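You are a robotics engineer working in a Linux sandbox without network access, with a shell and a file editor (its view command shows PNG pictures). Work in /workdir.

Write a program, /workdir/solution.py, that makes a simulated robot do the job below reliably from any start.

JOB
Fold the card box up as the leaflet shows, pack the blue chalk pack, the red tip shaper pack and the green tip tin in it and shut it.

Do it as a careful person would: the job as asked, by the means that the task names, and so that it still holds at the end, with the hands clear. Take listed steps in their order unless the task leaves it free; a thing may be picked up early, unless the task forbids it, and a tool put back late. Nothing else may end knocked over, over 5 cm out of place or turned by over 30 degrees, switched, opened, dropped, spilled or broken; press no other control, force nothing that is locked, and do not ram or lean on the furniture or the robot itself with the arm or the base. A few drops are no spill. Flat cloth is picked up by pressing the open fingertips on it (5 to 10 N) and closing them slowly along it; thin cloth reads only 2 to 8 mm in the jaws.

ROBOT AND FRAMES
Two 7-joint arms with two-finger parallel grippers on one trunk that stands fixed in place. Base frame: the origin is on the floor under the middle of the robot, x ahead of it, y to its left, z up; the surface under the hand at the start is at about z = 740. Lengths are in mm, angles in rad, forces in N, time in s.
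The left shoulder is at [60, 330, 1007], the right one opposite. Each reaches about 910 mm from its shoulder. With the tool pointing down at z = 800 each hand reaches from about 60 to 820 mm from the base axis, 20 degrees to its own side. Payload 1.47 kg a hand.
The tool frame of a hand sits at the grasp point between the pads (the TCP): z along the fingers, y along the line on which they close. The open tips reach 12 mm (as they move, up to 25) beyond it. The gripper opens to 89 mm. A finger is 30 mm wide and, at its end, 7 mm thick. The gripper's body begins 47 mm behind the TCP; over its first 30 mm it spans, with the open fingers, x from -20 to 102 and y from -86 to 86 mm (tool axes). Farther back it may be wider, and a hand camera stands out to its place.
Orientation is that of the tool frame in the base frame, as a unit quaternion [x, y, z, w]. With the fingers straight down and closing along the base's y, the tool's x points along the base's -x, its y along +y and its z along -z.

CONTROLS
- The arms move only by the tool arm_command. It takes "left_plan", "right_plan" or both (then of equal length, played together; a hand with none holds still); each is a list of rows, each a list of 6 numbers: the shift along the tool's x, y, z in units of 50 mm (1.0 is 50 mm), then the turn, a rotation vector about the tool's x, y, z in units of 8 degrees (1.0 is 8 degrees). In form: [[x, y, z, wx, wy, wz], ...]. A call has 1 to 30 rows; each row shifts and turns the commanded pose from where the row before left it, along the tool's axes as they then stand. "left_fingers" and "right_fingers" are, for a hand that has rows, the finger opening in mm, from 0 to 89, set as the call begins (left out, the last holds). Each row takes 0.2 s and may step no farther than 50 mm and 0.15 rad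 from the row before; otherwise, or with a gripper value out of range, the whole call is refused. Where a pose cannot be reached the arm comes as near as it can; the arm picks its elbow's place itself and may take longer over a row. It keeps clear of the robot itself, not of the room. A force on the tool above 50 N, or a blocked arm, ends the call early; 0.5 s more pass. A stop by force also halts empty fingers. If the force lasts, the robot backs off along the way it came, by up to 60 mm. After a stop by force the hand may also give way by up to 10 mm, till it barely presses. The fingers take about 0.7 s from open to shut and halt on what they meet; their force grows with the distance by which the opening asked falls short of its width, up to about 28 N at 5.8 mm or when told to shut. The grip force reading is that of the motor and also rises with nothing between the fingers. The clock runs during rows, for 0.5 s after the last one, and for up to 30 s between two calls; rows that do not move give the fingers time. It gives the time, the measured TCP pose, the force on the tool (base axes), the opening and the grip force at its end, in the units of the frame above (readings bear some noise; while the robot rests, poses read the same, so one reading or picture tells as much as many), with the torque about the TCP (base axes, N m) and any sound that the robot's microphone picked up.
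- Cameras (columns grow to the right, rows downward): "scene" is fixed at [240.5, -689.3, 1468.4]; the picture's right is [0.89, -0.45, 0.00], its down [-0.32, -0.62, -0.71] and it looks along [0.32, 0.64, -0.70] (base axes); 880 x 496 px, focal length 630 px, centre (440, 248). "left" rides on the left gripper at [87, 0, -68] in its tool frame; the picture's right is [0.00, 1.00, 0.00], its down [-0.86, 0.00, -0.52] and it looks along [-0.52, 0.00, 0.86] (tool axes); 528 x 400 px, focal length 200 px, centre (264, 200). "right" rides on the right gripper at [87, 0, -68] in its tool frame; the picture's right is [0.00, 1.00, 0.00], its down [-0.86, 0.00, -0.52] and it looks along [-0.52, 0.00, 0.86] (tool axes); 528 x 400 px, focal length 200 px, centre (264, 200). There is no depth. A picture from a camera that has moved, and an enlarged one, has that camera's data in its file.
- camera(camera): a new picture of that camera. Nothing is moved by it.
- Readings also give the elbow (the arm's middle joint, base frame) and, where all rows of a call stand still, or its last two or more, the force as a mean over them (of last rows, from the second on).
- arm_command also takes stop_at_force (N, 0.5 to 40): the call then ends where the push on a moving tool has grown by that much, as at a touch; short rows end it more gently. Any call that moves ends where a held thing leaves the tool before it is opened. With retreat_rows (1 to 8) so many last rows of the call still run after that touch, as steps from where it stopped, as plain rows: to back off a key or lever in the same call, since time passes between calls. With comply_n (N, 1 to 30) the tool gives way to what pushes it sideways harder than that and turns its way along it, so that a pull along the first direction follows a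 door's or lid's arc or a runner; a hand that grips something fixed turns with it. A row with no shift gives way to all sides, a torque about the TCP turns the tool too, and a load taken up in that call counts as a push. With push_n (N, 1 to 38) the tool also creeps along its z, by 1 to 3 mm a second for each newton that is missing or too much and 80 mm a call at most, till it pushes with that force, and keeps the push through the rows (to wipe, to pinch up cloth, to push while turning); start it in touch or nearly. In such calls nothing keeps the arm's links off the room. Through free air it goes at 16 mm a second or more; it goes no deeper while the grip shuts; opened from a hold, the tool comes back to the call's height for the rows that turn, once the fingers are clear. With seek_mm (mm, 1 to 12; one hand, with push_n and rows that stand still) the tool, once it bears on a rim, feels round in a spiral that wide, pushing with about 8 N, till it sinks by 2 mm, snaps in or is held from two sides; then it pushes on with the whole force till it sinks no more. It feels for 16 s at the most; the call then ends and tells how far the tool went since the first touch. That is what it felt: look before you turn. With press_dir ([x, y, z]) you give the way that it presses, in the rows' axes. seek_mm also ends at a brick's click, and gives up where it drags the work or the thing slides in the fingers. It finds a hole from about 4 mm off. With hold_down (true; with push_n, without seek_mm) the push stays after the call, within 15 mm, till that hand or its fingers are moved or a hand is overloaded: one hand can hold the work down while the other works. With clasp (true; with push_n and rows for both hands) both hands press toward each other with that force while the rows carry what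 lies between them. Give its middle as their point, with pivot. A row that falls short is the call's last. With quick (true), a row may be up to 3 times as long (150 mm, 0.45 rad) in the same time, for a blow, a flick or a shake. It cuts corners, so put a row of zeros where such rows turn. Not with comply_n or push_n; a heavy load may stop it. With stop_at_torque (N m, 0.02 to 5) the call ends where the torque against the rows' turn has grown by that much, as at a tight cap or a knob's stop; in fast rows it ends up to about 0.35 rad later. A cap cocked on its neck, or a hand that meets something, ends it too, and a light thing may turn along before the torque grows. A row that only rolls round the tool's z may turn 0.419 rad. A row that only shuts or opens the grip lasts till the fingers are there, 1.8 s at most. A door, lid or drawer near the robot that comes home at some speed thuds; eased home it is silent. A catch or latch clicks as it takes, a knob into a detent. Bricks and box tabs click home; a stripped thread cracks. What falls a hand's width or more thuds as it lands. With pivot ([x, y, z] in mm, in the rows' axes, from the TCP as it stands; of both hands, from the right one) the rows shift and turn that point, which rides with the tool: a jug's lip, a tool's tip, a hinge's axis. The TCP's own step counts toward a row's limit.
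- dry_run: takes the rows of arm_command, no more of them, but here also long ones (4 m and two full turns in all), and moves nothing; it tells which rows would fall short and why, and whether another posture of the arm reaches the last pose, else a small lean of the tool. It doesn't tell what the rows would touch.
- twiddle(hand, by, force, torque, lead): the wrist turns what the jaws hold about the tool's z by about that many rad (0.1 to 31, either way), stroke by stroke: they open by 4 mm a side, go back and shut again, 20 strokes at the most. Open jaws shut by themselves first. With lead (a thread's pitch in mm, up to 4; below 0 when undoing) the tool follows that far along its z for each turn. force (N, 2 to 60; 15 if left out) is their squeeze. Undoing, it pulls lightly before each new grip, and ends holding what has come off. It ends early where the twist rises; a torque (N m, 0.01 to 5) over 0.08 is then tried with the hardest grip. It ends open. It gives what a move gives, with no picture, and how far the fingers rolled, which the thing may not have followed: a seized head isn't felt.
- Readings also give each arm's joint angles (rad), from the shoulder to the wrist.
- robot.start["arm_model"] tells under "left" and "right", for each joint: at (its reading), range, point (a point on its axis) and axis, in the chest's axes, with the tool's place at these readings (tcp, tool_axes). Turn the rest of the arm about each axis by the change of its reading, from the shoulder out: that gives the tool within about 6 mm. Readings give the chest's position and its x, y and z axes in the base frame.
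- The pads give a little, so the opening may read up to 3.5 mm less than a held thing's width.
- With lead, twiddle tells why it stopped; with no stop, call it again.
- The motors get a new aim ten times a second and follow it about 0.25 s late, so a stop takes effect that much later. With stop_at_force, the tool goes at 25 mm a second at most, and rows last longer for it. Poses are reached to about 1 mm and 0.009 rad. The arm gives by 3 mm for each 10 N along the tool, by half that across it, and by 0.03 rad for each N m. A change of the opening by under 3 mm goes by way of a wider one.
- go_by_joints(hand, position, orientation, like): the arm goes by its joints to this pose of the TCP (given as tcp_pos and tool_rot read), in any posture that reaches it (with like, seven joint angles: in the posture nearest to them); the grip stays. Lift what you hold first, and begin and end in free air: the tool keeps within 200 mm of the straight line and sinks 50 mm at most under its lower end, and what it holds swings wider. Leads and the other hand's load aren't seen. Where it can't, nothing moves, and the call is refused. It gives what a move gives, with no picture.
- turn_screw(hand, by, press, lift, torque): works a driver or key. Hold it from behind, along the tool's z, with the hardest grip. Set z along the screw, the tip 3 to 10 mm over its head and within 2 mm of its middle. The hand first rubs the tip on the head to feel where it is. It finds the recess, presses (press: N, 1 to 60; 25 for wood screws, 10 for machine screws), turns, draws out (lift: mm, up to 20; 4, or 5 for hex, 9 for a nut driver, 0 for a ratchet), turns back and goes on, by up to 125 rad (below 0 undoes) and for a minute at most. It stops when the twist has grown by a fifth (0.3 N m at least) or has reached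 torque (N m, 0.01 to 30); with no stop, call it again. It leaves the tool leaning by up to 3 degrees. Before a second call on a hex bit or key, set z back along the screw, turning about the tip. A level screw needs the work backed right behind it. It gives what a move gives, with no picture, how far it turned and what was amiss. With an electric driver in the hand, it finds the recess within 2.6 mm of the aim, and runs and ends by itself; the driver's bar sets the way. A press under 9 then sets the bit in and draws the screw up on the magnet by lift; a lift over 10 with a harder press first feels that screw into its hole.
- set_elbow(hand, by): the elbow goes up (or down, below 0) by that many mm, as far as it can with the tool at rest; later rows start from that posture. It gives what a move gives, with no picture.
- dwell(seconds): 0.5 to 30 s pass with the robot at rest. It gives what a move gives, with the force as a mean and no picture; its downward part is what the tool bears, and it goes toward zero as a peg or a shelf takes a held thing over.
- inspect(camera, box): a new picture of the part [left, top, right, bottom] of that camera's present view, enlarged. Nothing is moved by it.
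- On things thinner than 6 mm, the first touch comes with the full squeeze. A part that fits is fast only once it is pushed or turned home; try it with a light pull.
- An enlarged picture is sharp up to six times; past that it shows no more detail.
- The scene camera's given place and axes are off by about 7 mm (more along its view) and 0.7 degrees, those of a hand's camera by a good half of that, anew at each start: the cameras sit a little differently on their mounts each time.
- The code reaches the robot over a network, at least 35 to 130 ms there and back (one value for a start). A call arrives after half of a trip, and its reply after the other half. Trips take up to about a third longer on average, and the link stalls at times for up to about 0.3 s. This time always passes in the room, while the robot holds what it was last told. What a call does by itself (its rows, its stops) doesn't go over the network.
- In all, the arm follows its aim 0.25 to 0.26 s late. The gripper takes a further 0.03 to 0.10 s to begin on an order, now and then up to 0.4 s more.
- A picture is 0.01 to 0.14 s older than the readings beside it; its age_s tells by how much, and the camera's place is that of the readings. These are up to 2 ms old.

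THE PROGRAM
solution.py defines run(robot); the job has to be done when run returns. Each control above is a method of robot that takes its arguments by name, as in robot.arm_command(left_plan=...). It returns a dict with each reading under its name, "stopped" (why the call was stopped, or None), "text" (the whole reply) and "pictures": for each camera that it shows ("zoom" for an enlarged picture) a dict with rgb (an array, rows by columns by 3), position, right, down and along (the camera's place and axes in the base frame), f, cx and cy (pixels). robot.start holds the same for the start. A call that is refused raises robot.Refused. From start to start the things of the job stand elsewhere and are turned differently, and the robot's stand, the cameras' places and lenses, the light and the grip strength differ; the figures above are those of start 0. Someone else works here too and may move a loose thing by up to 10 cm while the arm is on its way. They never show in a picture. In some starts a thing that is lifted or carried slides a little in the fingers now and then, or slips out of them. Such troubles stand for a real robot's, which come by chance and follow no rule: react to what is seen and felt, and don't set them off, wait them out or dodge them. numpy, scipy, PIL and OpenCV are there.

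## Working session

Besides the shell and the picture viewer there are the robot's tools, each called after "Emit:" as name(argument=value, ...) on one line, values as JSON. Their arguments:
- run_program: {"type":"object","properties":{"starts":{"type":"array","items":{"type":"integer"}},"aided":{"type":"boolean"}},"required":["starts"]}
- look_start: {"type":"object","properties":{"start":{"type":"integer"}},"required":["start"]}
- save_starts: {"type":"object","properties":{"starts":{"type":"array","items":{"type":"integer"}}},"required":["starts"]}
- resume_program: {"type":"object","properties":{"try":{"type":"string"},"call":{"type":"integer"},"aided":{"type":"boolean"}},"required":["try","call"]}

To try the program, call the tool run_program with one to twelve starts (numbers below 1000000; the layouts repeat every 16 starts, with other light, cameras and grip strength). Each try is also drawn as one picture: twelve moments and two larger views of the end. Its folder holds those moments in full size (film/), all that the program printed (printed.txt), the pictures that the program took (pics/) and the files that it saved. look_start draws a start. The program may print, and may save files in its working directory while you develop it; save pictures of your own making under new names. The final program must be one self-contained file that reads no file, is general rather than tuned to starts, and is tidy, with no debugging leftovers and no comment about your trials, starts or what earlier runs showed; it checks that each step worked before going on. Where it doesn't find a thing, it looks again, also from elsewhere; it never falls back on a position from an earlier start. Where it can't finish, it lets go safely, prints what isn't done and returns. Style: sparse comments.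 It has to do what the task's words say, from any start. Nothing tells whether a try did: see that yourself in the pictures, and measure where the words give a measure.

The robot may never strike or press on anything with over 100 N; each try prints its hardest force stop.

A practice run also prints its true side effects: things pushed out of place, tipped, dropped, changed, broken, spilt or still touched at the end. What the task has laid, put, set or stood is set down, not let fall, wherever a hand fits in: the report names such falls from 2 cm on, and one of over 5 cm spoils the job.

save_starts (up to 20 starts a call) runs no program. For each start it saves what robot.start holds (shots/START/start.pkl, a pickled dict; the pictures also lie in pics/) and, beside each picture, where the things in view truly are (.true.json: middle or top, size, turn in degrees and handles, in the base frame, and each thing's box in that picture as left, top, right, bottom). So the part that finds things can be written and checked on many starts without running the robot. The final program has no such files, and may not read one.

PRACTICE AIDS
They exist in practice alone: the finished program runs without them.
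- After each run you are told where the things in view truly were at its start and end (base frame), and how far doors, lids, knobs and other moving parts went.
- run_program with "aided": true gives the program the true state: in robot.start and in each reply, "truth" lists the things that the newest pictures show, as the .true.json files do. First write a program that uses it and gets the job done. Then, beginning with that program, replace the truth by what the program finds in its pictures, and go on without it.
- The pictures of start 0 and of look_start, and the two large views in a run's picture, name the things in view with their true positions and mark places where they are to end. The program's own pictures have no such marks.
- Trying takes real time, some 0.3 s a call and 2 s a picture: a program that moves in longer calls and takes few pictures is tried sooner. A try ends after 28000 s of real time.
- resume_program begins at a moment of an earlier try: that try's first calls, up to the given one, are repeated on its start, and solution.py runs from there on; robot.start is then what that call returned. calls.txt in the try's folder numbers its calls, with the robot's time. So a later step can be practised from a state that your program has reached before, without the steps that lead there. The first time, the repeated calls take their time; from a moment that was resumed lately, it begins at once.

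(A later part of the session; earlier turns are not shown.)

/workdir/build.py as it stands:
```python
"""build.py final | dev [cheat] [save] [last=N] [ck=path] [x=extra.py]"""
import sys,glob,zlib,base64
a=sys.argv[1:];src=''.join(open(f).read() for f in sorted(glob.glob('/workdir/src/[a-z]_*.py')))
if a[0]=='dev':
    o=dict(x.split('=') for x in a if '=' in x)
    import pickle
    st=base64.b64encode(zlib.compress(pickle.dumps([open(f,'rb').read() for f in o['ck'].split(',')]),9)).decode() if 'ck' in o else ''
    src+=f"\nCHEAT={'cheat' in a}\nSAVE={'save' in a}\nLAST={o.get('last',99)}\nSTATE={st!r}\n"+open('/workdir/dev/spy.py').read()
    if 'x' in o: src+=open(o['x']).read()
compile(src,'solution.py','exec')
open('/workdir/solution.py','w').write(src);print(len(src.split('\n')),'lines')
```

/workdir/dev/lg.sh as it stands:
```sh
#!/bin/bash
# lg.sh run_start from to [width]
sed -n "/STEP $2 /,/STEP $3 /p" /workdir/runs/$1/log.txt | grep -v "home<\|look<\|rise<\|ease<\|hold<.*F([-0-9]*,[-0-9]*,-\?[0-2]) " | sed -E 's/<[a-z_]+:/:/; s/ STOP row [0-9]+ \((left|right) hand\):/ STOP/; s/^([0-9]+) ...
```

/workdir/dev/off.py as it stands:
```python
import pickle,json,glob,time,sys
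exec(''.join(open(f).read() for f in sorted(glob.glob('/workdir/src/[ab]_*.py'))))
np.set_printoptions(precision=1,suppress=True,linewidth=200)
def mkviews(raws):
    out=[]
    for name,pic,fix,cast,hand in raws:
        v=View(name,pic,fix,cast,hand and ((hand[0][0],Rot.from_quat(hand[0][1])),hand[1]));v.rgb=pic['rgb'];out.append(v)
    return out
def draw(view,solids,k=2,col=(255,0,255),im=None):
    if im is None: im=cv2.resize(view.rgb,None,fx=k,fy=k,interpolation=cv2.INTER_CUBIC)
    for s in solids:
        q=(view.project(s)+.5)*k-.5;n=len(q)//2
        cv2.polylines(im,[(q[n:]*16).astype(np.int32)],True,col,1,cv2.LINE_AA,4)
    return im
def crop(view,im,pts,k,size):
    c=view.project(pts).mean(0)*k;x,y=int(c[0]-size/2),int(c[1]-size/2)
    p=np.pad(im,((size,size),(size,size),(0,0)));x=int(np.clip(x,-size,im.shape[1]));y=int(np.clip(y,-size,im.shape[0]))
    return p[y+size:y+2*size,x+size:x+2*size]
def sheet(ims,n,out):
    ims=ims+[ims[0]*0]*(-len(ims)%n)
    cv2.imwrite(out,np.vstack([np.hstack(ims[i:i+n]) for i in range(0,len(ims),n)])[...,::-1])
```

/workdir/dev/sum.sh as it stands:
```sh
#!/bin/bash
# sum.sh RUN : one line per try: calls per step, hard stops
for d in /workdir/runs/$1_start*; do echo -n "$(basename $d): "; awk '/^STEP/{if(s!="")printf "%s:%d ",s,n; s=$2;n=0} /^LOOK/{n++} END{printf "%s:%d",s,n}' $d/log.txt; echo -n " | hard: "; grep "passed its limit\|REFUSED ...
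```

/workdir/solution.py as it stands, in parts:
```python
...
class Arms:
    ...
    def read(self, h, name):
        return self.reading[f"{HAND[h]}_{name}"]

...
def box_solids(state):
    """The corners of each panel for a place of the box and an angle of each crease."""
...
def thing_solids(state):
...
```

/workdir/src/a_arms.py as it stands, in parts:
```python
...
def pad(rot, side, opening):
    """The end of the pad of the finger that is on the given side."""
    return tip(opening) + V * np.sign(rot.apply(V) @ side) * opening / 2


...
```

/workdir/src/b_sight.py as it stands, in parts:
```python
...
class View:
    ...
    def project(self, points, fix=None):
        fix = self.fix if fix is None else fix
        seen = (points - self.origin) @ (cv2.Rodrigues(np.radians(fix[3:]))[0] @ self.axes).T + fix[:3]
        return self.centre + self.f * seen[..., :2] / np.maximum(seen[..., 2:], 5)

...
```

Emit:
run_program(starts=[16,17,25,27,29,30,31], aided=true)

```text
start 16: the program ran to its end; ended at 799 s after 430 calls; force stops 0; side effects: care shaper on the floor; picture: runs/049_start16/film.png
truly, at the start (base frame, mm): card box middle [521.0, -88.0, 741.0], turned 36.0 degrees; blue chalk pack middle [609.0, 143.0, 752.0], turned 163.0 degrees; card box inside top [520.0, -86.0, 743.0], turned 36.0 degrees; red tip shaper pack middle [686.0, 60.0, 750.0], turned -17.0 degrees; green tip tin middle [413.0, -307.0, 749.0], turned -142.0 degrees; card box left front ear middle [487.0, -224.0, 741.0], turned to -0.0 degrees (shut 90.0, open 0.0); card box left side middle [434.0, -151.0, 741.0], turned to 0.0 degrees (shut 90.0, open 0.0); card box right lid wing middle [498.0, 111.0, 741.0], turned to 0.0 degrees (shut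 90.0, open 0.0); card box lid middle [420.0, 51.0, 741.0], turned to -0.0 degrees (shut 90.0, open 0.0); card box front wall middle [573.0, -159.0, 741.0], turned to -0.0 degrees (shut 90.0, open 0.0); card box wall top middle [588.0, -179.0, 741.0], turned to -0.0 degrees (shut 90.0, open 0.0); card box lid flap middle [374.0, 114.0, 741.0], turned to 0.0 degrees (shut 90.0, open 0.0); card box inner wall middle [602.0, -199.0, 741.0], turned to 0.0 degrees (shut 90.0, open 0.0); card box left back ear middle [382.0, -81.0, 741.0], turned to 0.0 degrees (shut 90.0, open 0.0); card box back wall middle [469.0, -16.0, 741.0], turned to -0.0 degrees (shut 90.0, open 0.0); card box right back ear middle [557.0, 47.0, 741.0], turned to 0.0 degrees (shut 90.0, open 0.0)
truly, at the end (base frame, mm): card box middle [460.0, 24.0, 741.0], turned -90.0 degrees; blue chalk pack middle [583.0, 242.0, 752.0], turned 164.0 degrees; card box inside top [462.0, 24.0, 743.0], turned -90.0 degrees; red tip shaper pack middle [860.0, 213.0, 10.0], turned 66.0 degrees; green tip tin middle [413.0, -307.0, 749.0], turned -142.0 degrees; card box left lid wing middle [578.0, 101.0, 834.0], turned to 103.6 degrees (shut 90.0, open 0.0); card box left side middle [461.0, 110.0, 763.0], turned to 91.6 degrees (shut 90.0, open 0.0); screw-on tip middle [536.0, -525.0, 755.0], turned -90.0 degrees; cracked ferrule middle [583.0, -525.0, 759.0], turned -90.0 degrees; card box right lid wing middle [577.0, -55.0, 834.0], turned to 103.2 degrees (shut 90.0, open 0.0); card box left back ear middle [524.0, 85.0, 762.0], turned to 88.6 degrees (shut 90.0, open 0.0); tip parts board middle [558.0, -550.0, 747.0], turned -90.0 degrees; card box right side middle [459.0, -62.0, 763.0], turned to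 91.6 degrees (shut 90.0, open 0.0); brass collar middle [536.0, -575.0, 753.0], turned -90.0 degrees; card box lid flap middle [613.0, 23.0, 892.0], turned to 58.1 degrees (shut 90.0, open 0.0); new ferrule middle [583.0, -575.0, 759.0], turned -90.0 degrees
truly, parts that move: card box left front ear turns from 90 (shut) to 0 (open) degrees: -0 at the start, -78.9 to 151.1 on the way, 89.6 at the end; card box left side turns from 90 (shut) to 0 (open) degrees: 0 at the start, 0 to 160.8 on the way, 91.6 at the end; card box right lid wing turns from 90 (shut) to 0 (open) degrees: 0 at the start, -0.2 to 172 on the way, 103.2 at the end; card box lid turns from 90 (shut) to 0 (open) degrees: -0 at the start, -0.3 to 33.1 on the way, 15 at the end; card box front wall turns from 90 (shut) to 0 (open) degrees: -0 at the start, -0.3 to 90.7 on the way, 89.4 at the end; card box wall top turns from 90 (shut) to 0 (open) degrees: -0 at the start, -0 to 98.8 on the way, 81.6 at the end; card box lid flap turns from 90 (shut) to 0 (open) degrees: 0 at the start, -0.1 to 101.6 on the way, 58.1 at the end; card box inner wall turns from 90 (shut) to 0 (open) degrees: 0 at the start, 0 to 111.3 on the way, 97.4 at the end
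FAILED 9 pack the things the red tip shaper pack was not found call 426
end step 9 calls 430 t 799s real 1261s

start 17: the program ran to its end; ended at 908 s after 443 calls; force stops 0; side effects: none; picture: runs/049_start17/film.png
truly, at the start (base frame, mm): card box middle [654.0, 9.0, 741.0], turned 154.0 degrees; blue chalk pack middle [467.0, 137.0, 752.0], turned -106.0 degrees; card box inside top [653.0, 7.0, 743.0], turned 154.0 degrees; red tip shaper pack middle [665.0, 334.0, 750.0], turned -111.0 degrees; green tip tin middle [456.0, 57.0, 749.0], turned -151.0 degrees; card box right lid wing middle [490.0, -105.0, 741.0], turned to 0.0 degrees (shut 90.0, open 0.0); card box right back ear middle [518.0, -23.0, 741.0], turned to 0.0 degrees (shut 90.0, open 0.0); card box lid middle [579.0, -146.0, 741.0], turned to -0.0 degrees (shut 90.0, open 0.0); card box lid flap middle [545.0, -216.0, 741.0], turned to 0.0 degrees (shut 90.0, open 0.0); card box back wall middle [615.0, -71.0, 741.0], turned to -0.0 degrees (shut 90.0, open 0.0); card box right side middle [556.0, 56.0, 741.0], turned to 0.0 degrees (shut 90.0, open 0.0); card box left lid wing middle [666.0, -191.0, 741.0], turned to 0.0 degrees (shut 90.0, open 0.0); card box left back ear middle [713.0, -117.0, 741.0], turned to 0.0 degrees (shut 90.0, open 0.0); card box right front ear middle [596.0, 137.0, 741.0], turned to -0.0 degrees (shut 90.0, open 0.0); card box front wall middle [692.0, 88.0, 741.0], turned to -0.0 degrees (shut 90.0, open 0.0); card box left side middle [751.0, -39.0, 741.0], turned to 0.0 degrees (shut 90.0, open 0.0)
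truly, at the end (base frame, mm): card box inside top [479.0, 21.0, 743.0], turned -88.0 degrees; card box right lid wing middle [484.0, -58.0, 768.0], turned to 101.0 degrees (shut 90.0, open 0.0); card box left lid wing middle [479.0, 99.0, 768.0], turned to 103.2 degrees (shut 90.0, open 0.0); card box right side middle [480.0, -65.0, 763.0], turned to 91.6 degrees (shut 90.0, open 0.0); card box left side middle [474.0, 107.0, 763.0], turned to 90.3 degrees (shut 90.0, open 0.0); card box lid middle [484.0, 21.0, 784.0], turned to 93.3 degrees (shut 90.0, open 0.0); card box back wall middle [545.0, 23.0, 763.0], turned to 87.1 degrees (shut 90.0, open 0.0); card box wall top middle [414.0, 19.0, 785.0], turned to 80.9 degrees (shut 90.0, open 0.0); screw-on tip middle [586.0, -375.0, 755.0], turned -90.0 degrees; card box inner wall middle [417.0, 19.0, 764.0], turned to 98.0 degrees (shut 90.0, open 0.0); card box front wall middle [410.0, 19.0, 763.0], turned to 89.4 degrees (shut 90.0, open 0.0); cracked ferrule middle [633.0, -375.0, 759.0], turned -90.0 degrees; tip parts board middle [608.0, -400.0, 747.0], turned -90.0 degrees; brass collar middle [586.0, -425.0, 753.0], turned -90.0 degrees; new ferrule middle [633.0, -425.0, 759.0], turned -90.0 degrees
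truly, parts that move: card box right lid wing turns from 90 (shut) to 0 (open) degrees: 0 at the start, 0 to 172 on the way, 101 at the end; card box right back ear turns from 90 (shut) to 0 (open) degrees: 0 at the start, -78.9 to 153.5 on the way, 89.4 at the end; card box lid turns from 90 (shut) to 0 (open) degrees: -0 at the start, -0.3 to 93.3 on the way, 93.3 at the end; card box lid flap turns from 90 (shut) to 0 (open) degrees: 0 at the start, 0 to 109.9 on the way, 86.2 at the end; card box back wall turns from 90 (shut) to 0 (open) degrees: -0 at the start, -1.2 to 90.7 on the way, 87.1 at the end; card box right side turns from 90 (shut) to 0 (open) degrees: 0 at the start, -0.2 to 160.9 on the way, 91.6 at the end; card box left lid wing turns from 90 (shut) to 0 (open) degrees: 0 at the start, 0 to 172 on the way, 103.2 at the end; card box left back ear turns from 90 (shut) to 0 (open) degrees: 0 at the start, -78.9 to 150.7 on the way, 89.4 at the end
end step 10 calls 443 t 907s real 1407s

start 25: the program ran to its end; ended at 877 s after 443 calls; force stops 0; side effects: none; picture: runs/049_start25/film.png
truly, at the start (base frame, mm): card box middle [473.0, -139.0, 741.0], turned 29.0 degrees; blue chalk pack middle [628.0, 120.0, 752.0], turned 89.0 degrees; card box inside top [472.0, -138.0, 743.0], turned 29.0 degrees; red tip shaper pack middle [636.0, 235.0, 750.0], turned -56.0 degrees; green tip tin middle [563.0, -385.0, 749.0], turned -93.0 degrees; card box left front ear middle [423.0, -270.0, 741.0], turned to -0.0 degrees (shut 90.0, open 0.0); card box inner wall middle [540.0, -259.0, 741.0], turned to 0.0 degrees (shut 90.0, open 0.0); card box wall top middle [528.0, -238.0, 741.0], turned to -0.0 degrees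 (shut 90.0, open 0.0); card box front wall middle [516.0, -216.0, 741.0], turned to -0.0 degrees (shut 90.0, open 0.0); card box left side middle [379.0, -192.0, 741.0], turned to 0.0 degrees (shut 90.0, open 0.0); card box right lid wing middle [474.0, 61.0, 741.0], turned to 0.0 degrees (shut 90.0, open 0.0); card box right front ear middle [612.0, -166.0, 741.0], turned to -0.0 degrees (shut 90.0, open 0.0); screw-on tip middle [486.0, -475.0, 755.0], turned -90.0 degrees; cracked ferrule middle [533.0, -475.0, 759.0], turned -90.0 degrees; card box lid middle [390.0, 11.0, 741.0], turned to -0.0 degrees (shut 90.0, open 0.0); card box lid flap middle [352.0, 79.0, 741.0], turned to 0.0 degrees (shut 90.0, open 0.0)
truly, at the end (base frame, mm): card box middle [453.0, 4.0, 741.0], turned -89.0 degrees; card box inside top [454.0, 4.0, 743.0], turned -89.0 degrees; card box right lid wing middle [458.0, -76.0, 770.0], turned to 98.0 degrees (shut 90.0, open 0.0); card box left lid wing middle [456.0, 82.0, 770.0], turned to 103.3 degrees (shut 90.0, open 0.0); card box right side middle [454.0, -83.0, 763.0], turned to 90.0 degrees (shut 90.0, open 0.0); card box left side middle [451.0, 90.0, 763.0], turned to 90.0 degrees (shut 90.0, open 0.0); card box right back ear middle [517.0, -57.0, 763.0], turned to 89.3 degrees (shut 90.0, open 0.0); card box lid middle [460.0, 4.0, 786.0], turned to 91.7 degrees (shut 90.0, open 0.0); card box back wall middle [520.0, 5.0, 763.0], turned to 87.0 degrees (shut 90.0, open 0.0); card box wall top middle [389.0, 3.0, 785.0], turned to 81.2 degrees (shut 90.0, open 0.0); card box lid flap middle [397.0, 3.0, 770.0], turned to 87.5 degrees (shut 90.0, open 0.0); card box inner wall middle [393.0, 3.0, 764.0], turned to 97.7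 degrees (shut 90.0, open 0.0); card box front wall middle [386.0, 3.0, 763.0], turned to 89.4 degrees (shut 90.0, open 0.0); cracked ferrule middle [543.0, -463.0, 759.0], turned -90.0 degrees; screw-on tip middle [495.0, -463.0, 755.0], turned -90.0 degrees; tip parts board middle [517.0, -489.0, 747.0], turned -90.0 degrees
truly, parts that move: card box left front ear turns from 90 (shut) to 0 (open) degrees: -0 at the start, -78.9 to 146.8 on the way, 89.5 at the end; card box inner wall turns from 90 (shut) to 0 (open) degrees: 0 at the start, 0 to 112.2 on the way, 97.7 at the end; card box wall top turns from 90 (shut) to 0 (open) degrees: -0 at the start, -0 to 97.9 on the way, 81.2 at the end; card box front wall turns from 90 (shut) to 0 (open) degrees: -0 at the start, -0.2 to 90.7 on the way, 89.4 at the end; card box left side turns from 90 (shut) to 0 (open) degrees: 0 at the start, 0 to 160.7 on the way, 90 at the end; card box right lid wing turns from 90 (shut) to 0 (open) degrees: 0 at the start, -0.2 to 172 on the way, 98 at the end; card box right front ear turns from 90 (shut) to 0 (open) degrees: -0 at the start, -78.9 to 147 on the way, 89.5 at the end; card box lid turns from 90 (shut) to 0 (open) degrees: -0 at the start, -0.3 to 91.7 on the way, 91.7 at the end
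end step 10 calls 443 t 877s real 1403s

start 27: the program ran to its end; ended at 767 s after 371 calls; force stops 0; side effects: none; picture: runs/049_start27/film.png
truly, at the start (base frame, mm): card box middle [529.0, 9.0, 741.0], turned -78.0 degrees; blue chalk pack middle [512.0, 270.0, 752.0], turned -150.0 degrees; card box inside top [530.0, 9.0, 743.0], turned -78.0 degrees; red tip shaper pack middle [631.0, 245.0, 750.0], turned -20.0 degrees; green tip tin middle [673.0, -188.0, 749.0], turned 111.0 degrees; card box left side middle [507.0, 114.0, 741.0], turned to 0.0 degrees (shut 90.0, open 0.0); card box right front ear middle [462.0, -116.0, 741.0], turned to -0.0 degrees (shut 90.0, open 0.0); card box left back ear middle [592.0, 132.0, 741.0], turned to 0.0 degrees (shut 90.0, open 0.0); card box left front ear middle [418.0, 96.0, 741.0], turned to -0.0 degrees (shut 90.0, open 0.0); card box right side middle [551.0, -97.0, 741.0], turned to 0.0 degrees (shut 90.0, open 0.0); card box wall top middle [418.0, -15.0, 741.0], turned to -0.0 degrees (shut 90.0, open 0.0); card box front wall middle [442.0, -10.0, 741.0], turned to -0.0 degrees (shut 90.0, open 0.0); card box inner wall middle [394.0, -20.0, 741.0], turned to 0.0 degrees (shut 90.0, open 0.0); card box left lid wing middle [679.0, 140.0, 741.0], turned to 0.0 degrees (shut 90.0, open 0.0); card box right back ear middle [637.0, -79.0, 741.0], turned to 0.0 degrees (shut 90.0, open 0.0); card box back wall middle [615.0, 27.0, 741.0], turned to -0.0 degrees (shut 90.0, open 0.0)
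truly, at the end (base frame, mm): card box middle [456.0, 3.0, 741.0], turned -90.0 degrees; card box inside top [458.0, 3.0, 743.0], turned -90.0 degrees; card box right lid wing middle [461.0, -77.0, 771.0], turned to 99.4 degrees (shut 90.0, open 0.0); card box left lid wing middle [459.0, 81.0, 771.0], turned to 103.2 degrees (shut 90.0, open 0.0); card box right side middle [457.0, -84.0, 763.0], turned to 90.5 degrees (shut 90.0, open 0.0); card box left side middle [455.0, 89.0, 763.0], turned to 91.4 degrees (shut 90.0, open 0.0); card box left back ear middle [519.0, 65.0, 762.0], turned to 89.4 degrees (shut 90.0, open 0.0); card box right back ear middle [520.0, -59.0, 763.0], turned to 89.4 degrees (shut 90.0, open 0.0); card box lid middle [463.0, 3.0, 787.0], turned to 91.1 degrees (shut 90.0, open 0.0); card box back wall middle [524.0, 3.0, 763.0], turned to 86.9 degrees (shut 90.0, open 0.0); card box wall top middle [392.0, 2.0, 785.0], turned to 81.3 degrees (shut 90.0, open 0.0); card box lid flap middle [401.0, 2.0, 771.0], turned to 87.9 degrees (shut 90.0, open 0.0); card box inner wall middle [396.0, 2.0, 764.0], turned to 97.7 degrees (shut 90.0, open 0.0); card box front wall middle [389.0, 2.0, 763.0], turned to 89.4 degrees (shut 90.0, open 0.0); screw-on tip middle [536.0, -425.0, 755.0], turned -90.0 degrees; cracked ferrule middle [583.0, -425.0, 759.0], turned -90.0 degrees
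truly, parts that move: card box left side turns from 90 (shut) to 0 (open) degrees: 0 at the start, 0 to 160.9 on the way, 91.4 at the end; card box right front ear turns from 90 (shut) to 0 (open) degrees: -0 at the start, -78.9 to 146.9 on the way, 89.6 at the end; card box left back ear turns from 90 (shut) to 0 (open) degrees: 0 at the start, -78.9 to 150.6 on the way, 89.4 at the end; card box left front ear turns from 90 (shut) to 0 (open) degrees: -0 at the start, -78.9 to 148.4 on the way, 89.6 at the end; card box right side turns from 90 (shut) to 0 (open) degrees: 0 at the start, 0 to 160.9 on the way, 90.5 at the end; card box wall top turns from 90 (shut) to 0 (open) degrees: -0 at the start, -0 to 98.7 on the way, 81.3 at the end; card box front wall turns from 90 (shut) to 0 (open) degrees: -0 at the start, -0.2 to 90.7 on the way, 89.4 at the end; card box inner wall turns from 90 (shut) to 0 (open) degrees: 0 at the start, 0 to 116.3 on the way, 97.7 at the end
end step 10 calls 371 t 766s real 1218s

start 29: the program ran to its end; ended at 770 s after 390 calls; force stops 0; side effects: none; picture: runs/049_start29/film.png
truly, at the start (base frame, mm): card box middle [537.0, 64.0, 741.0], turned -79.0 degrees; blue chalk pack middle [553.0, 269.0, 752.0], turned -137.0 degrees; card box inside top [539.0, 64.0, 743.0], turned -79.0 degrees; red tip shaper pack middle [636.0, 319.0, 750.0], turned 173.0 degrees; green tip tin middle [536.0, -125.0, 749.0], turned -7.0 degrees; card box left side middle [517.0, 170.0, 741.0], turned to 0.0 degrees (shut 90.0, open 0.0); card box left front ear middle [429.0, 153.0, 741.0], turned to -0.0 degrees (shut 90.0, open 0.0); card box right front ear middle [469.0, -59.0, 741.0], turned to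 -0.0 degrees (shut 90.0, open 0.0); card box left back ear middle [604.0, 186.0, 741.0], turned to 0.0 degrees (shut 90.0, open 0.0); card box right side middle [557.0, -42.0, 741.0], turned to 0.0 degrees (shut 90.0, open 0.0); card box wall top middle [426.0, 43.0, 741.0], turned to -0.0 degrees (shut 90.0, open 0.0); card box front wall middle [451.0, 47.0, 741.0], turned to -0.0 degrees (shut 90.0, open 0.0); card box inner wall middle [402.0, 38.0, 741.0], turned to 0.0 degrees (shut 90.0, open 0.0); card box left lid wing middle [690.0, 192.0, 741.0], turned to 0.0 degrees (shut 90.0, open 0.0); card box right back ear middle [644.0, -26.0, 741.0], turned to 0.0 degrees (shut 90.0, open 0.0); card box back wall middle [624.0, 80.0, 741.0], turned to -0.0 degrees (shut 90.0, open 0.0)
truly, at the end (base frame, mm): card box inside top [464.0, 6.0, 743.0], turned -92.0 degrees; card box left lid wing middle [470.0, 84.0, 769.0], turned to 103.2 degrees (shut 90.0, open 0.0); card box left side middle [466.0, 92.0, 763.0], turned to 90.4 degrees (shut 90.0, open 0.0); card box right lid wing middle [464.0, -74.0, 769.0], turned to 99.7 degrees (shut 90.0, open 0.0); card box right side middle [459.0, -80.0, 763.0], turned to 91.5 degrees (shut 90.0, open 0.0); card box left back ear middle [528.0, 65.0, 763.0], turned to 89.4 degrees (shut 90.0, open 0.0); card box lid middle [469.0, 5.0, 785.0], turned to 92.6 degrees (shut 90.0, open 0.0); card box back wall middle [530.0, 3.0, 763.0], turned to 87.1 degrees (shut 90.0, open 0.0); screw-on tip middle [536.0, -375.0, 755.0], turned -90.0 degrees; card box wall top middle [399.0, 8.0, 785.0], turned to 82.3 degrees (shut 90.0, open 0.0); cracked ferrule middle [583.0, -375.0, 759.0], turned -90.0 degrees; card box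 lid flap middle [407.0, 8.0, 768.0], turned to 86.8 degrees (shut 90.0, open 0.0); card box inner wall middle [403.0, 8.0, 764.0], turned to 96.7 degrees (shut 90.0, open 0.0); card box front wall middle [396.0, 8.0, 763.0], turned to 89.4 degrees (shut 90.0, open 0.0); tip parts board middle [558.0, -400.0, 747.0], turned -90.0 degrees; brass collar middle [536.0, -425.0, 753.0], turned -90.0 degrees
truly, parts that move: card box left side turns from 90 (shut) to 0 (open) degrees: 0 at the start, 0 to 160.8 on the way, 90.4 at the end; card box left front ear turns from 90 (shut) to 0 (open) degrees: -0 at the start, -78.9 to 147.5 on the way, 89.6 at the end; card box right front ear turns from 90 (shut) to 0 (open) degrees: -0 at the start, -78.9 to 149.4 on the way, 89.6 at the end; card box left back ear turns from 90 (shut) to 0 (open) degrees: 0 at the start, -78.9 to 153.2 on the way, 89.4 at the end; card box right side turns from 90 (shut) to 0 (open) degrees: 0 at the start, 0 to 160.9 on the way, 91.5 at the end; card box wall top turns from 90 (shut) to 0 (open) degrees: -0 at the start, -0 to 98.4 on the way, 82.3 at the end; card box front wall turns from 90 (shut) to 0 (open) degrees: -0 at the start, -0.2 to 90.8 on the way, 89.4 at the end; card box inner wall turns from 90 (shut) to 0 (open) degrees: 0 at the start, 0 to 110 on the way, 96.7 at the end
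end step 10 calls 390 t 770s real 1224s

start 30: the program ran to its end; ended at 763 s after 377 calls; force stops 0; side effects: none; picture: runs/049_start30/film.png
truly, at the start (base frame, mm): card box middle [613.0, -32.0, 741.0], turned -86.0 degrees; blue chalk pack middle [677.0, 197.0, 752.0], turned -4.0 degrees; card box inside top [614.0, -31.0, 743.0], turned -86.0 degrees; red tip shaper pack middle [511.0, 206.0, 750.0], turned 64.0 degrees; green tip tin middle [521.0, -264.0, 749.0], turned 164.0 degrees; card box right front ear middle [530.0, -145.0, 741.0], turned to -0.0 degrees (shut 90.0, open 0.0); card box inner wall middle [475.0, -41.0, 741.0], turned to 0.0 degrees (shut 90.0, open 0.0); card box left side middle [605.0, 76.0, 741.0], turned to 0.0 degrees (shut 90.0, open 0.0); card box wall top middle [500.0, -39.0, 741.0], turned to -0.0 degrees (shut 90.0, open 0.0); card box front wall middle [525.0, -38.0, 741.0], turned to -0.0 degrees (shut 90.0, open 0.0); card box left front ear middle [515.0, 70.0, 741.0], turned to -0.0 degrees (shut 90.0, open 0.0); card box left back ear middle [693.0, 82.0, 741.0], turned to 0.0 degrees (shut 90.0, open 0.0); card box right side middle [620.0, -139.0, 741.0], turned to 0.0 degrees (shut 90.0, open 0.0); card box left lid wing middle [780.0, 78.0, 741.0], turned to 0.0 degrees (shut 90.0, open 0.0); card box right back ear middle [707.0, -133.0, 741.0], turned to 0.0 degrees (shut 90.0, open 0.0); card box back wall middle [701.0, -25.0, 741.0], turned to -0.0 degrees (shut 90.0, open 0.0)
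truly, at the end (base frame, mm): card box inside top [481.0, -23.0, 743.0], turned -88.0 degrees; card box right lid wing middle [486.0, -101.0, 768.0], turned to 102.9 degrees (shut 90.0, open 0.0); card box left lid wing middle [481.0, 56.0, 768.0], turned to 103.3 degrees (shut 90.0, open 0.0); card box right side middle [482.0, -109.0, 763.0], turned to 90.7 degrees (shut 90.0, open 0.0); card box left side middle [476.0, 64.0, 763.0], turned to 90.1 degrees (shut 90.0, open 0.0); card box lid middle [486.0, -22.0, 784.0], turned to 93.6 degrees (shut 90.0, open 0.0); card box back wall middle [547.0, -20.0, 763.0], turned to 87.2 degrees (shut 90.0, open 0.0); card box wall top middle [416.0, -25.0, 785.0], turned to 82.1 degrees (shut 90.0, open 0.0); card box lid flap middle [424.0, -25.0, 766.0], turned to 85.9 degrees (shut 90.0, open 0.0); card box inner wall middle [419.0, -25.0, 764.0], turned to 96.9 degrees (shut 90.0, open 0.0); screw-on tip middle [586.0, -425.0, 755.0], turned -90.0 degrees; card box front wall middle [412.0, -25.0, 763.0], turned to 89.4 degrees (shut 90.0, open 0.0); cracked ferrule middle [633.0, -425.0, 759.0], turned -90.0 degrees; tip parts board middle [608.0, -450.0, 747.0], turned -90.0 degrees; brass collar middle [586.0, -475.0, 753.0], turned -90.0 degrees; new ferrule middle [633.0, -475.0, 759.0], turned -90.0 degrees
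truly, parts that move: card box right front ear turns from 90 (shut) to 0 (open) degrees: -0 at the start, -78.9 to 148.2 on the way, 89.6 at the end; card box inner wall turns from 90 (shut) to 0 (open) degrees: 0 at the start, 0 to 111.8 on the way, 96.9 at the end; card box left side turns from 90 (shut) to 0 (open) degrees: 0 at the start, -0.1 to 160.8 on the way, 90.1 at the end; card box wall top turns from 90 (shut) to 0 (open) degrees: -0 at the start, -0 to 98.7 on the way, 82.1 at the end; card box front wall turns from 90 (shut) to 0 (open) degrees: -0 at the start, -0.2 to 90.7 on the way, 89.4 at the end; card box left front ear turns from 90 (shut) to 0 (open) degrees: -0 at the start, -78.9 to 146.7 on the way, 89.5 at the end; card box left back ear turns from 90 (shut) to 0 (open) degrees: 0 at the start, -78.9 to 148.6 on the way, 89.4 at the end; card box right side turns from 90 (shut) to 0 (open) degrees: 0 at the start, 0 to 160.8 on the way, 90.7 at the end
end step 10 calls 377 t 762s real 1206s

start 31: the program ran to its end; ended at 837 s after 426 calls; force stops 0; side effects: none; picture: runs/049_start31/film.png
truly, at the start (base frame, mm): card box middle [605.0, -47.0, 741.0], turned -123.0 degrees; blue chalk pack middle [678.0, 207.0, 752.0], turned -57.0 degrees; card box inside top [607.0, -48.0, 743.0], turned -123.0 degrees; red tip shaper pack middle [486.0, 151.0, 750.0], turned -148.0 degrees; green tip tin middle [650.0, -307.0, 749.0], turned 116.0 degrees; card box right front ear middle [471.0, -88.0, 741.0], turned to -0.0 degrees (shut 90.0, open 0.0); card box right side middle [546.0, -137.0, 741.0], turned to 0.0 degrees (shut 90.0, open 0.0); card box inner wall middle [490.0, 28.0, 741.0], turned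 to 0.0 degrees (shut 90.0, open 0.0); card box left front ear middle [588.0, 93.0, 741.0], turned to -0.0 degrees (shut 90.0, open 0.0); card box wall top middle [510.0, 15.0, 741.0], turned to -0.0 degrees (shut 90.0, open 0.0); card box right back ear middle [620.0, -185.0, 741.0], turned to 0.0 degrees (shut 90.0, open 0.0); card box front wall middle [531.0, 1.0, 741.0], turned to -0.0 degrees (shut 90.0, open 0.0); card box right lid wing middle [698.0, -224.0, 741.0], turned to 0.0 degrees (shut 90.0, open 0.0); card box back wall middle [679.0, -95.0, 741.0], turned to -0.0 degrees (shut 90.0, open 0.0); card box left side middle [664.0, 44.0, 741.0], turned to 0.0 degrees (shut 90.0, open 0.0); screw-on tip middle [586.0, -475.0, 755.0], turned -90.0 degrees
truly, at the end (base frame, mm): card box inside top [476.0, -2.0, 743.0], turned -89.0 degrees; card box right lid wing middle [481.0, -82.0, 767.0], turned to 96.1 degrees (shut 90.0, open 0.0); card box left lid wing middle [477.0, 76.0, 768.0], turned to 102.9 degrees (shut 90.0, open 0.0); card box right side middle [477.0, -89.0, 763.0], turned to 90.0 degrees (shut 90.0, open 0.0); card box left side middle [472.0, 84.0, 763.0], turned to 90.0 degrees (shut 90.0, open 0.0); card box left back ear middle [536.0, 62.0, 763.0], turned to 89.3 degrees (shut 90.0, open 0.0); card box lid middle [482.0, -2.0, 783.0], turned to 93.9 degrees (shut 90.0, open 0.0); card box back wall middle [542.0, 0.0, 763.0], turned to 87.2 degrees (shut 90.0, open 0.0); card box wall top middle [411.0, -4.0, 785.0], turned to 81.5 degrees (shut 90.0, open 0.0); card box lid flap middle [419.0, -4.0, 765.0], turned to 85.6 degrees (shut 90.0, open 0.0); card box inner wall middle [415.0, -4.0, 764.0], turned to 97.5 degrees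 (shut 90.0, open 0.0); card box front wall middle [408.0, -4.0, 763.0], turned to 89.4 degrees (shut 90.0, open 0.0); screw-on tip middle [586.0, -475.0, 755.0], turned -90.0 degrees; cracked ferrule middle [633.0, -475.0, 759.0], turned -90.0 degrees; tip parts board middle [608.0, -500.0, 747.0], turned -90.0 degrees
truly, parts that move: card box right front ear turns from 90 (shut) to 0 (open) degrees: -0 at the start, -78.9 to 145.6 on the way, 89.5 at the end; card box right side turns from 90 (shut) to 0 (open) degrees: 0 at the start, -0.1 to 160.8 on the way, 90 at the end; card box inner wall turns from 90 (shut) to 0 (open) degrees: 0 at the start, 0 to 112.9 on the way, 97.5 at the end; card box left front ear turns from 90 (shut) to 0 (open) degrees: -0 at the start, -78.9 to 147.2 on the way, 89.5 at the end; card box wall top turns from 90 (shut) to 0 (open) degrees: -0 at the start, -0 to 98.3 on the way, 81.5 at the end; card box right back ear turns from 90 (shut) to 0 (open) degrees: 0 at the start, -78.9 to 150.6 on the way, 89.3 at the end; card box front wall turns from 90 (shut) to 0 (open) degrees: -0 at the start, -0.3 to 90.7 on the way, 89.4 at the end; card box right lid wing turns from 90 (shut) to 0 (open) degrees: 0 at the start, 0 to 172 on the way, 96.1 at the end
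end step 10 calls 426 t 836s real 1327s
```

```bash
cd /workdir; python3 build.py final >/dev/null; cp solution.py dev/final_049.py; dev/sum.sh 049; dev/lg.sh 049_start16 0 2 100 | grep "LOOK\|THING\|lower\|held\|SURVEY\|drag.*w0.*w0.*b([-0-9]*[0-9][0-9]" | sed 's/STOP changed by as much as was asked/T/'; cat > dev/map.py <<'EOF'
# map.py run ck... : plan of table, room, things and box
import sys,pickle,glob
exec(''.join(open(f).read() for f in sorted(glob.glob('/workdir/src/[ab]_*.py'))))
ims=[]
for f in sys.argv[1:]:
    k,n,st=pickle.load(open(f,'rb'));im=np.zeros((260,350,3),np.uint8);im[st['table']>0]=(60,110,70);im[st['room']<1]=(200,200,200)
    im=cv2.resize(im,None,fx=2,fy=2,interpolation=0)
    P=lambda s:cv2.convexHull(((s[:,:2]+(700,0))/2).astype(np.int32))
    for s in box_solids(st['box']): cv2.polylines(im,[P(s)],True,(90,170,220))
    for (nm,t),c in zip(st['things'].items(),((0,0,255),(255,80,0),(0,255,0))): cv2.fillConvexPoly(im,P(thing_solids(t)[0]),c)
    ims.append(im[::-1][:400,130:660])
cv2.imwrite('/workdir/view/t.png',np.hstack(ims))
EOF
ls runs/049_start16/ck_01* runs/049_start25/ck_01* | sed 's/.*start//' | tr '\n' ' '
```

```text
049_start16: 0:0 1:5 2:2 3:2 4:2 5:1 6:2 7:1 8:2 9:0 | hard: 
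049_start17: 0:0 1:5 2:2 3:2 4:2 5:2 6:2 7:1 8:3 9:4 10:1 | hard: 
049_start25: 0:0 1:4 2:2 3:2 4:2 5:2 6:2 7:1 8:3 9:4 10:1 | hard: 
049_start27: 0:0 1:2 2:2 3:2 4:2 5:1 6:2 7:1 8:2 9:3 10:1 | hard: 
049_start29: 0:0 1:2 2:2 3:2 4:3 5:1 6:2 7:1 8:2 9:3 10:1 | hard: 
049_start30: 0:0 1:1 2:2 3:2 4:2 5:2 6:2 7:1 8:3 9:4 10:1 | hard: 
049_start31: 0:0 1:3 2:2 3:2 4:2 5:2 6:2 7:1 8:3 9:4 10:1 | hard: 
THING 14 red  n=8 (-61,688,74)  err(-1.0,1.5,1)
THING 14 blue n=8 (-144,608,73)  err(-1.5,-1.0,0)
THING 14 gree n=8 (290,416,0)  err(-17.0,3.0,0)
SURVEY edge 348.3893432747979 [-0.3, 0.8, 0.6]
THING 20 red  n=1 (-59,686,74)  err(1.0,-0.5,1)
27 lower: L(-253,682,30) F(0,-0,-1) w34 STOP changed by as much as was aske | b(-1,0,-1)
THING 31 red  n=1 none
THING 37 red  n=2 none
THING 42 red  n=2 none
THING 48 red  n=2 none
THING 53 red  n=2 none
THING 58 red  n=2 none
LOOK 68 0.99 (88,522,127) err(0.2,0.6,0.7) 0.3s
THING 74 blue n=1 (-143,608,74)  err(0.0,-1.0,1)
82 lower: L(-243,582,31) F(-0,-1,1) w28 T | b(-0,1,-1)
THING 86 blue n=1 (-241,582,75)  err(1.0,-0.5,1)
LOOK 91 0.97 (88,521,127) err(0.2,0.5,0.7) 0.3s
95 drag: R(185,518,27) F(-1,7,14) w0 L(-72,603,27) F(-5,-4,12) w0 | b(-45,40,-46)
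96 drag: R(164,389,27) F(2,6,12) w0 L(8,614,27) F(-6,1,14) w0 | b(-73,86,-77)
LOOK 102 0.87 (64,410,50) err(1.5,-0.5,0.7) 0.9s
108 drag: R(87,463,27) F(0,7,14) w0 L(-115,564,27) F(-2,-6,14) w0 | b(-64,18,-37)
LOOK 114 0.83 (8,370,13) err(0.2,-0.4,0.8) 0.6s
120 drag: R(86,462,27) F(4,5,13) w0 L(-126,466,27) F(1,-6,14) w0 | b(-21,11,-12)
LOOK 126 0.80 (-17,374,1) err(0.1,-0.6,0.3) 0.4s
16/ck_01_102.pkl 16/ck_01_114.pkl 16/ck_01_126.pkl 16/ck_01_14.pkl 16/ck_01_68.pkl 16/ck_01_91.pkl 25/ck_01_13.pkl 25/ck_01_35.pkl 25/ck_01_45.pkl 25/ck_01_55.pkl 25/ck_01_65.pkl 
```

View /workdir/runs/049_start16/film.png

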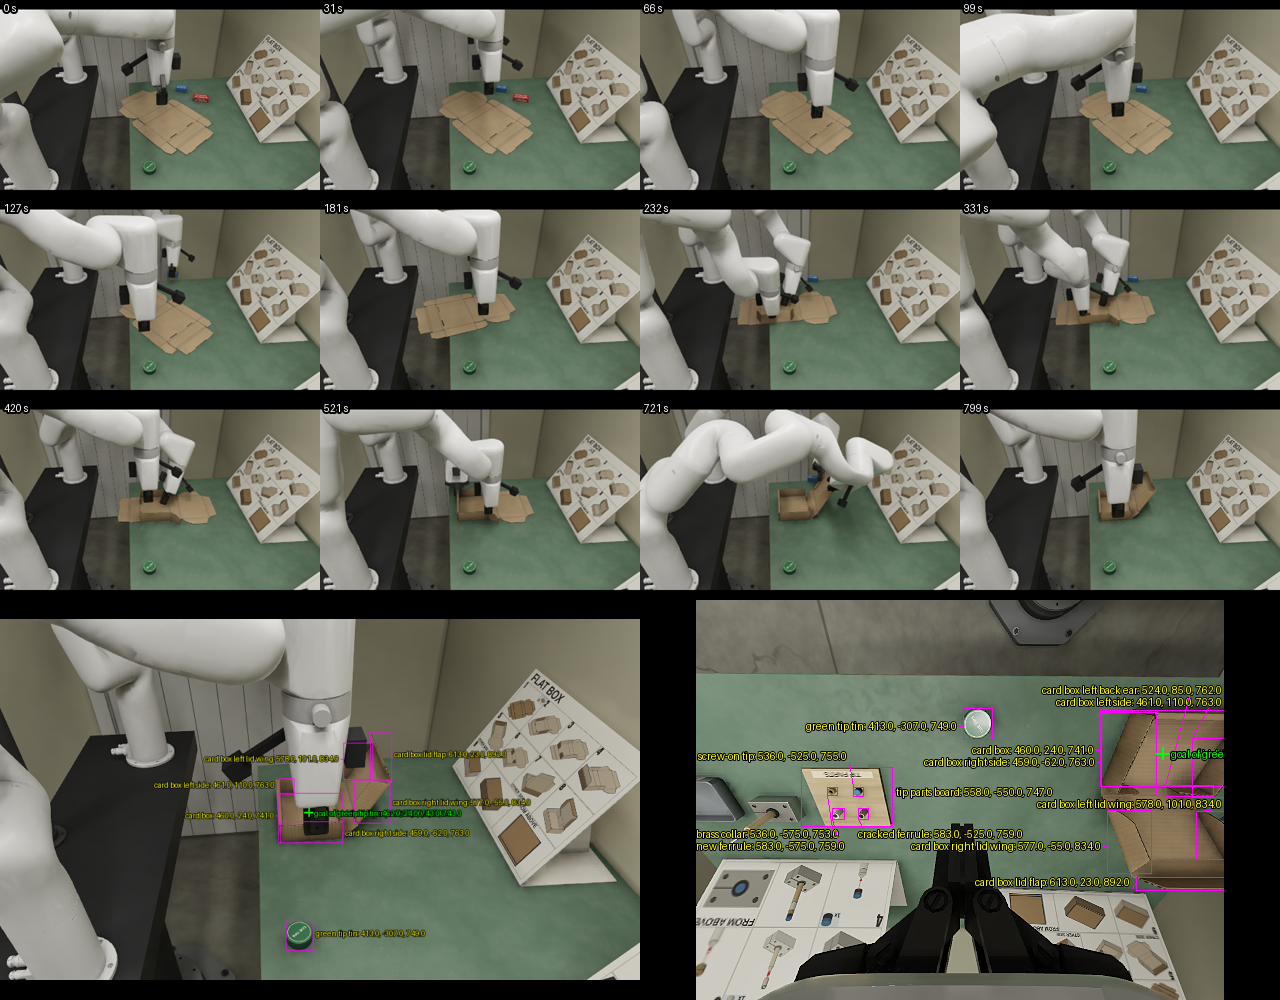

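```bash
cd /workdir; sed -n '/^22 /,/^30 /p' runs/049_start16/log.txt | cut -c1-110; python3 dev/map.py runs/049_start16/ck_01_14.pkl runs/049_start25/ck_01_13.pkl; cp view/t.png view/m.png; python3 - <<'EOF'
exec(open('/workdir/dev/off.py').read())
raws,name,t,got=pickle.load(open('runs/049_start16/thing_0014_red.pkl','rb'));V_=mkviews(raws)
ims=[]
for v in (V_[1],V_[5],V_[-1]):
    im=v.rgb.copy()
    for u in (-300,-250):
        q=v.project(np.array([[u,350,0],[u,800,0]],float)).astype(int);cv2.line(im,tuple(q[0]),tuple(q[1]),(255,0,255),1)
    ims.append(cv2.resize(im,(440,333)))
a=np.hstack(ims)[...,::-1];m=cv2.imread('view/m.png');m=np.pad(m,((0,0),(0,a.shape[1]-m.shape[1]),(0,0)));cv2.imwrite('view/t.png',np.vstack([m,a]))
EOF
```

```text
22 42s pick<park: L(-58,684,29) F(-0,-0,-0) w64 | b(-1,0,-1)
23 45s grip<pick: L(-58,685,30) F(-0,-1,2) w34 | b(-1,0,-1)
24 48s carry<park: L(-255,683,56) F(0,1,-1) w34 | b(-1,0,-1)
25 50s carry<park: L(-250,684,59) F(0,-1,-0) w34 | b(-1,0,-1)
26 50s carry<park: L(-250,686,61) F(-0,-0,-1) w34 | b(-1,0,-1)
27 53s lower<carry: L(-253,682,30) F(0,-0,-1) w34 STOP row 10 (left hand): changed by as much as was aske | b(
28 55s grip<release: L(-253,683,30) F(-1,0,0) w43 | b(-1,0,-1)
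29 56s rise<release: L(-254,681,93) F(-1,-1,-1) w43 [heard: thud] | b(-1,0,-1)
30 56s rise<park: L(-253,682,108) F(-0,0,0) w43 | b(-1,0,-1)
```

View /workdir/view/t.png

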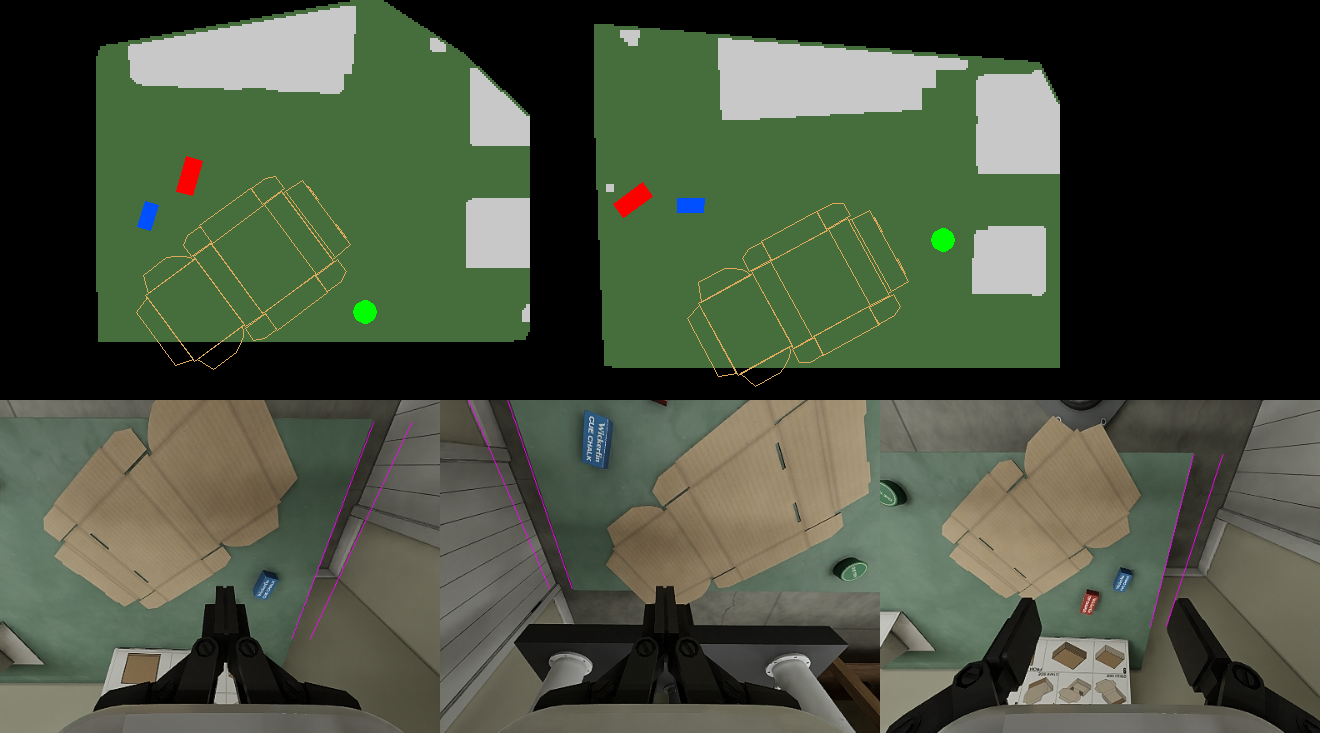

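```bash
cd /workdir; dev/lg.sh 049_start25 0 2 100 | grep "THING\|LOOK\|lower" | cut -c1-70; dev/lg.sh 049_start25 9 10 100 | sed -n '/gree n=1/,/LOOK/p' | head -22; python3 - <<'EOF'
exec(open('/workdir/dev/off.py').read())
import os
ims=[]
fs=sorted(glob.glob('runs/049_start25/look_*.pkl'))
for f in fs[:4]+fs[-6:]:
    v=mkviews(pickle.load(open(f,'rb'))[0])[0]
    u,w=np.meshgrid(np.arange(350,600,2.),np.arange(640,400,-2.));q=v.project(np.dstack([u,w,0*u+10]))
    im=cv2.remap(v.rgb,q[...,0].astype(np.float32),q[...,1].astype(np.float32),1);cv2.putText(im,f[-8:-4],(2,12),0,.45,(255,255,0));im[:,50]=(255,0,255);ims.append(im)
sheet(ims,10,'view/t.png')
EOF
```

```text
THING 13 red  n=8 (-234,640,37)  err(1.0,3.5,3)
THING 13 blue n=8 (-118,629,-2)  err(1.5,1.0,-1)
THING 13 gree n=8 (386,560,0)  err(1.0,-3.0,0)
THING 18 blue n=1 (-119,628,0)  err(1.0,0.0,1)
25 lower: L(-224,544,28) F(-1,1,1) w28 STOP changed by as much as was 
THING 29 blue n=1 (-224,544,0)  err(1.0,0.5,0)
LOOK 35 0.92 (140,474,119) err(1.4,0.6,-0.1) 0.4s
LOOK 45 0.95 (100,364,51) err(0.0,-1.1,-0.1) 0.8s
LOOK 55 0.86 (25,323,10) err(-0.1,-0.8,-0.6) 0.5s
LOOK 65 0.84 (1,328,0) err(0.0,-0.1,0.2) 0.4s
THING 413 gree n=1 (385,565,0)  err(0.0,2.0,0)
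414 pick: R(385,566,71) F(0,0,1) w75 | b(-1,-1,0)
415 pick: R(387,562,26) F(0,1,0) w75 | b(-1,-1,0)
416 grip: R(388,565,32) F(2,-1,8) w45 | b(-1,-1,0)
417 carry: R(185,435,56) F(0,0,1) w45 | b(-1,-1,0)
418 carry: R(37,458,80) F(-2,0,-0) w45 | b(-1,-1,0)
419 carry: R(38,458,80) F(-0,0,-0) w45 | b(-1,-1,0)
420 lower: R(39,457,35) F(0,0,1) w45 STOP changed by as much as was ask | b(-1,-1,0)
421 grip: R(38,457,35) F(1,1,0) w54 | b(-1,-1,0)
LOOK 427 0.82 (-4,457,-1) err(1.1,0.8,-0.2) 0.5s
```

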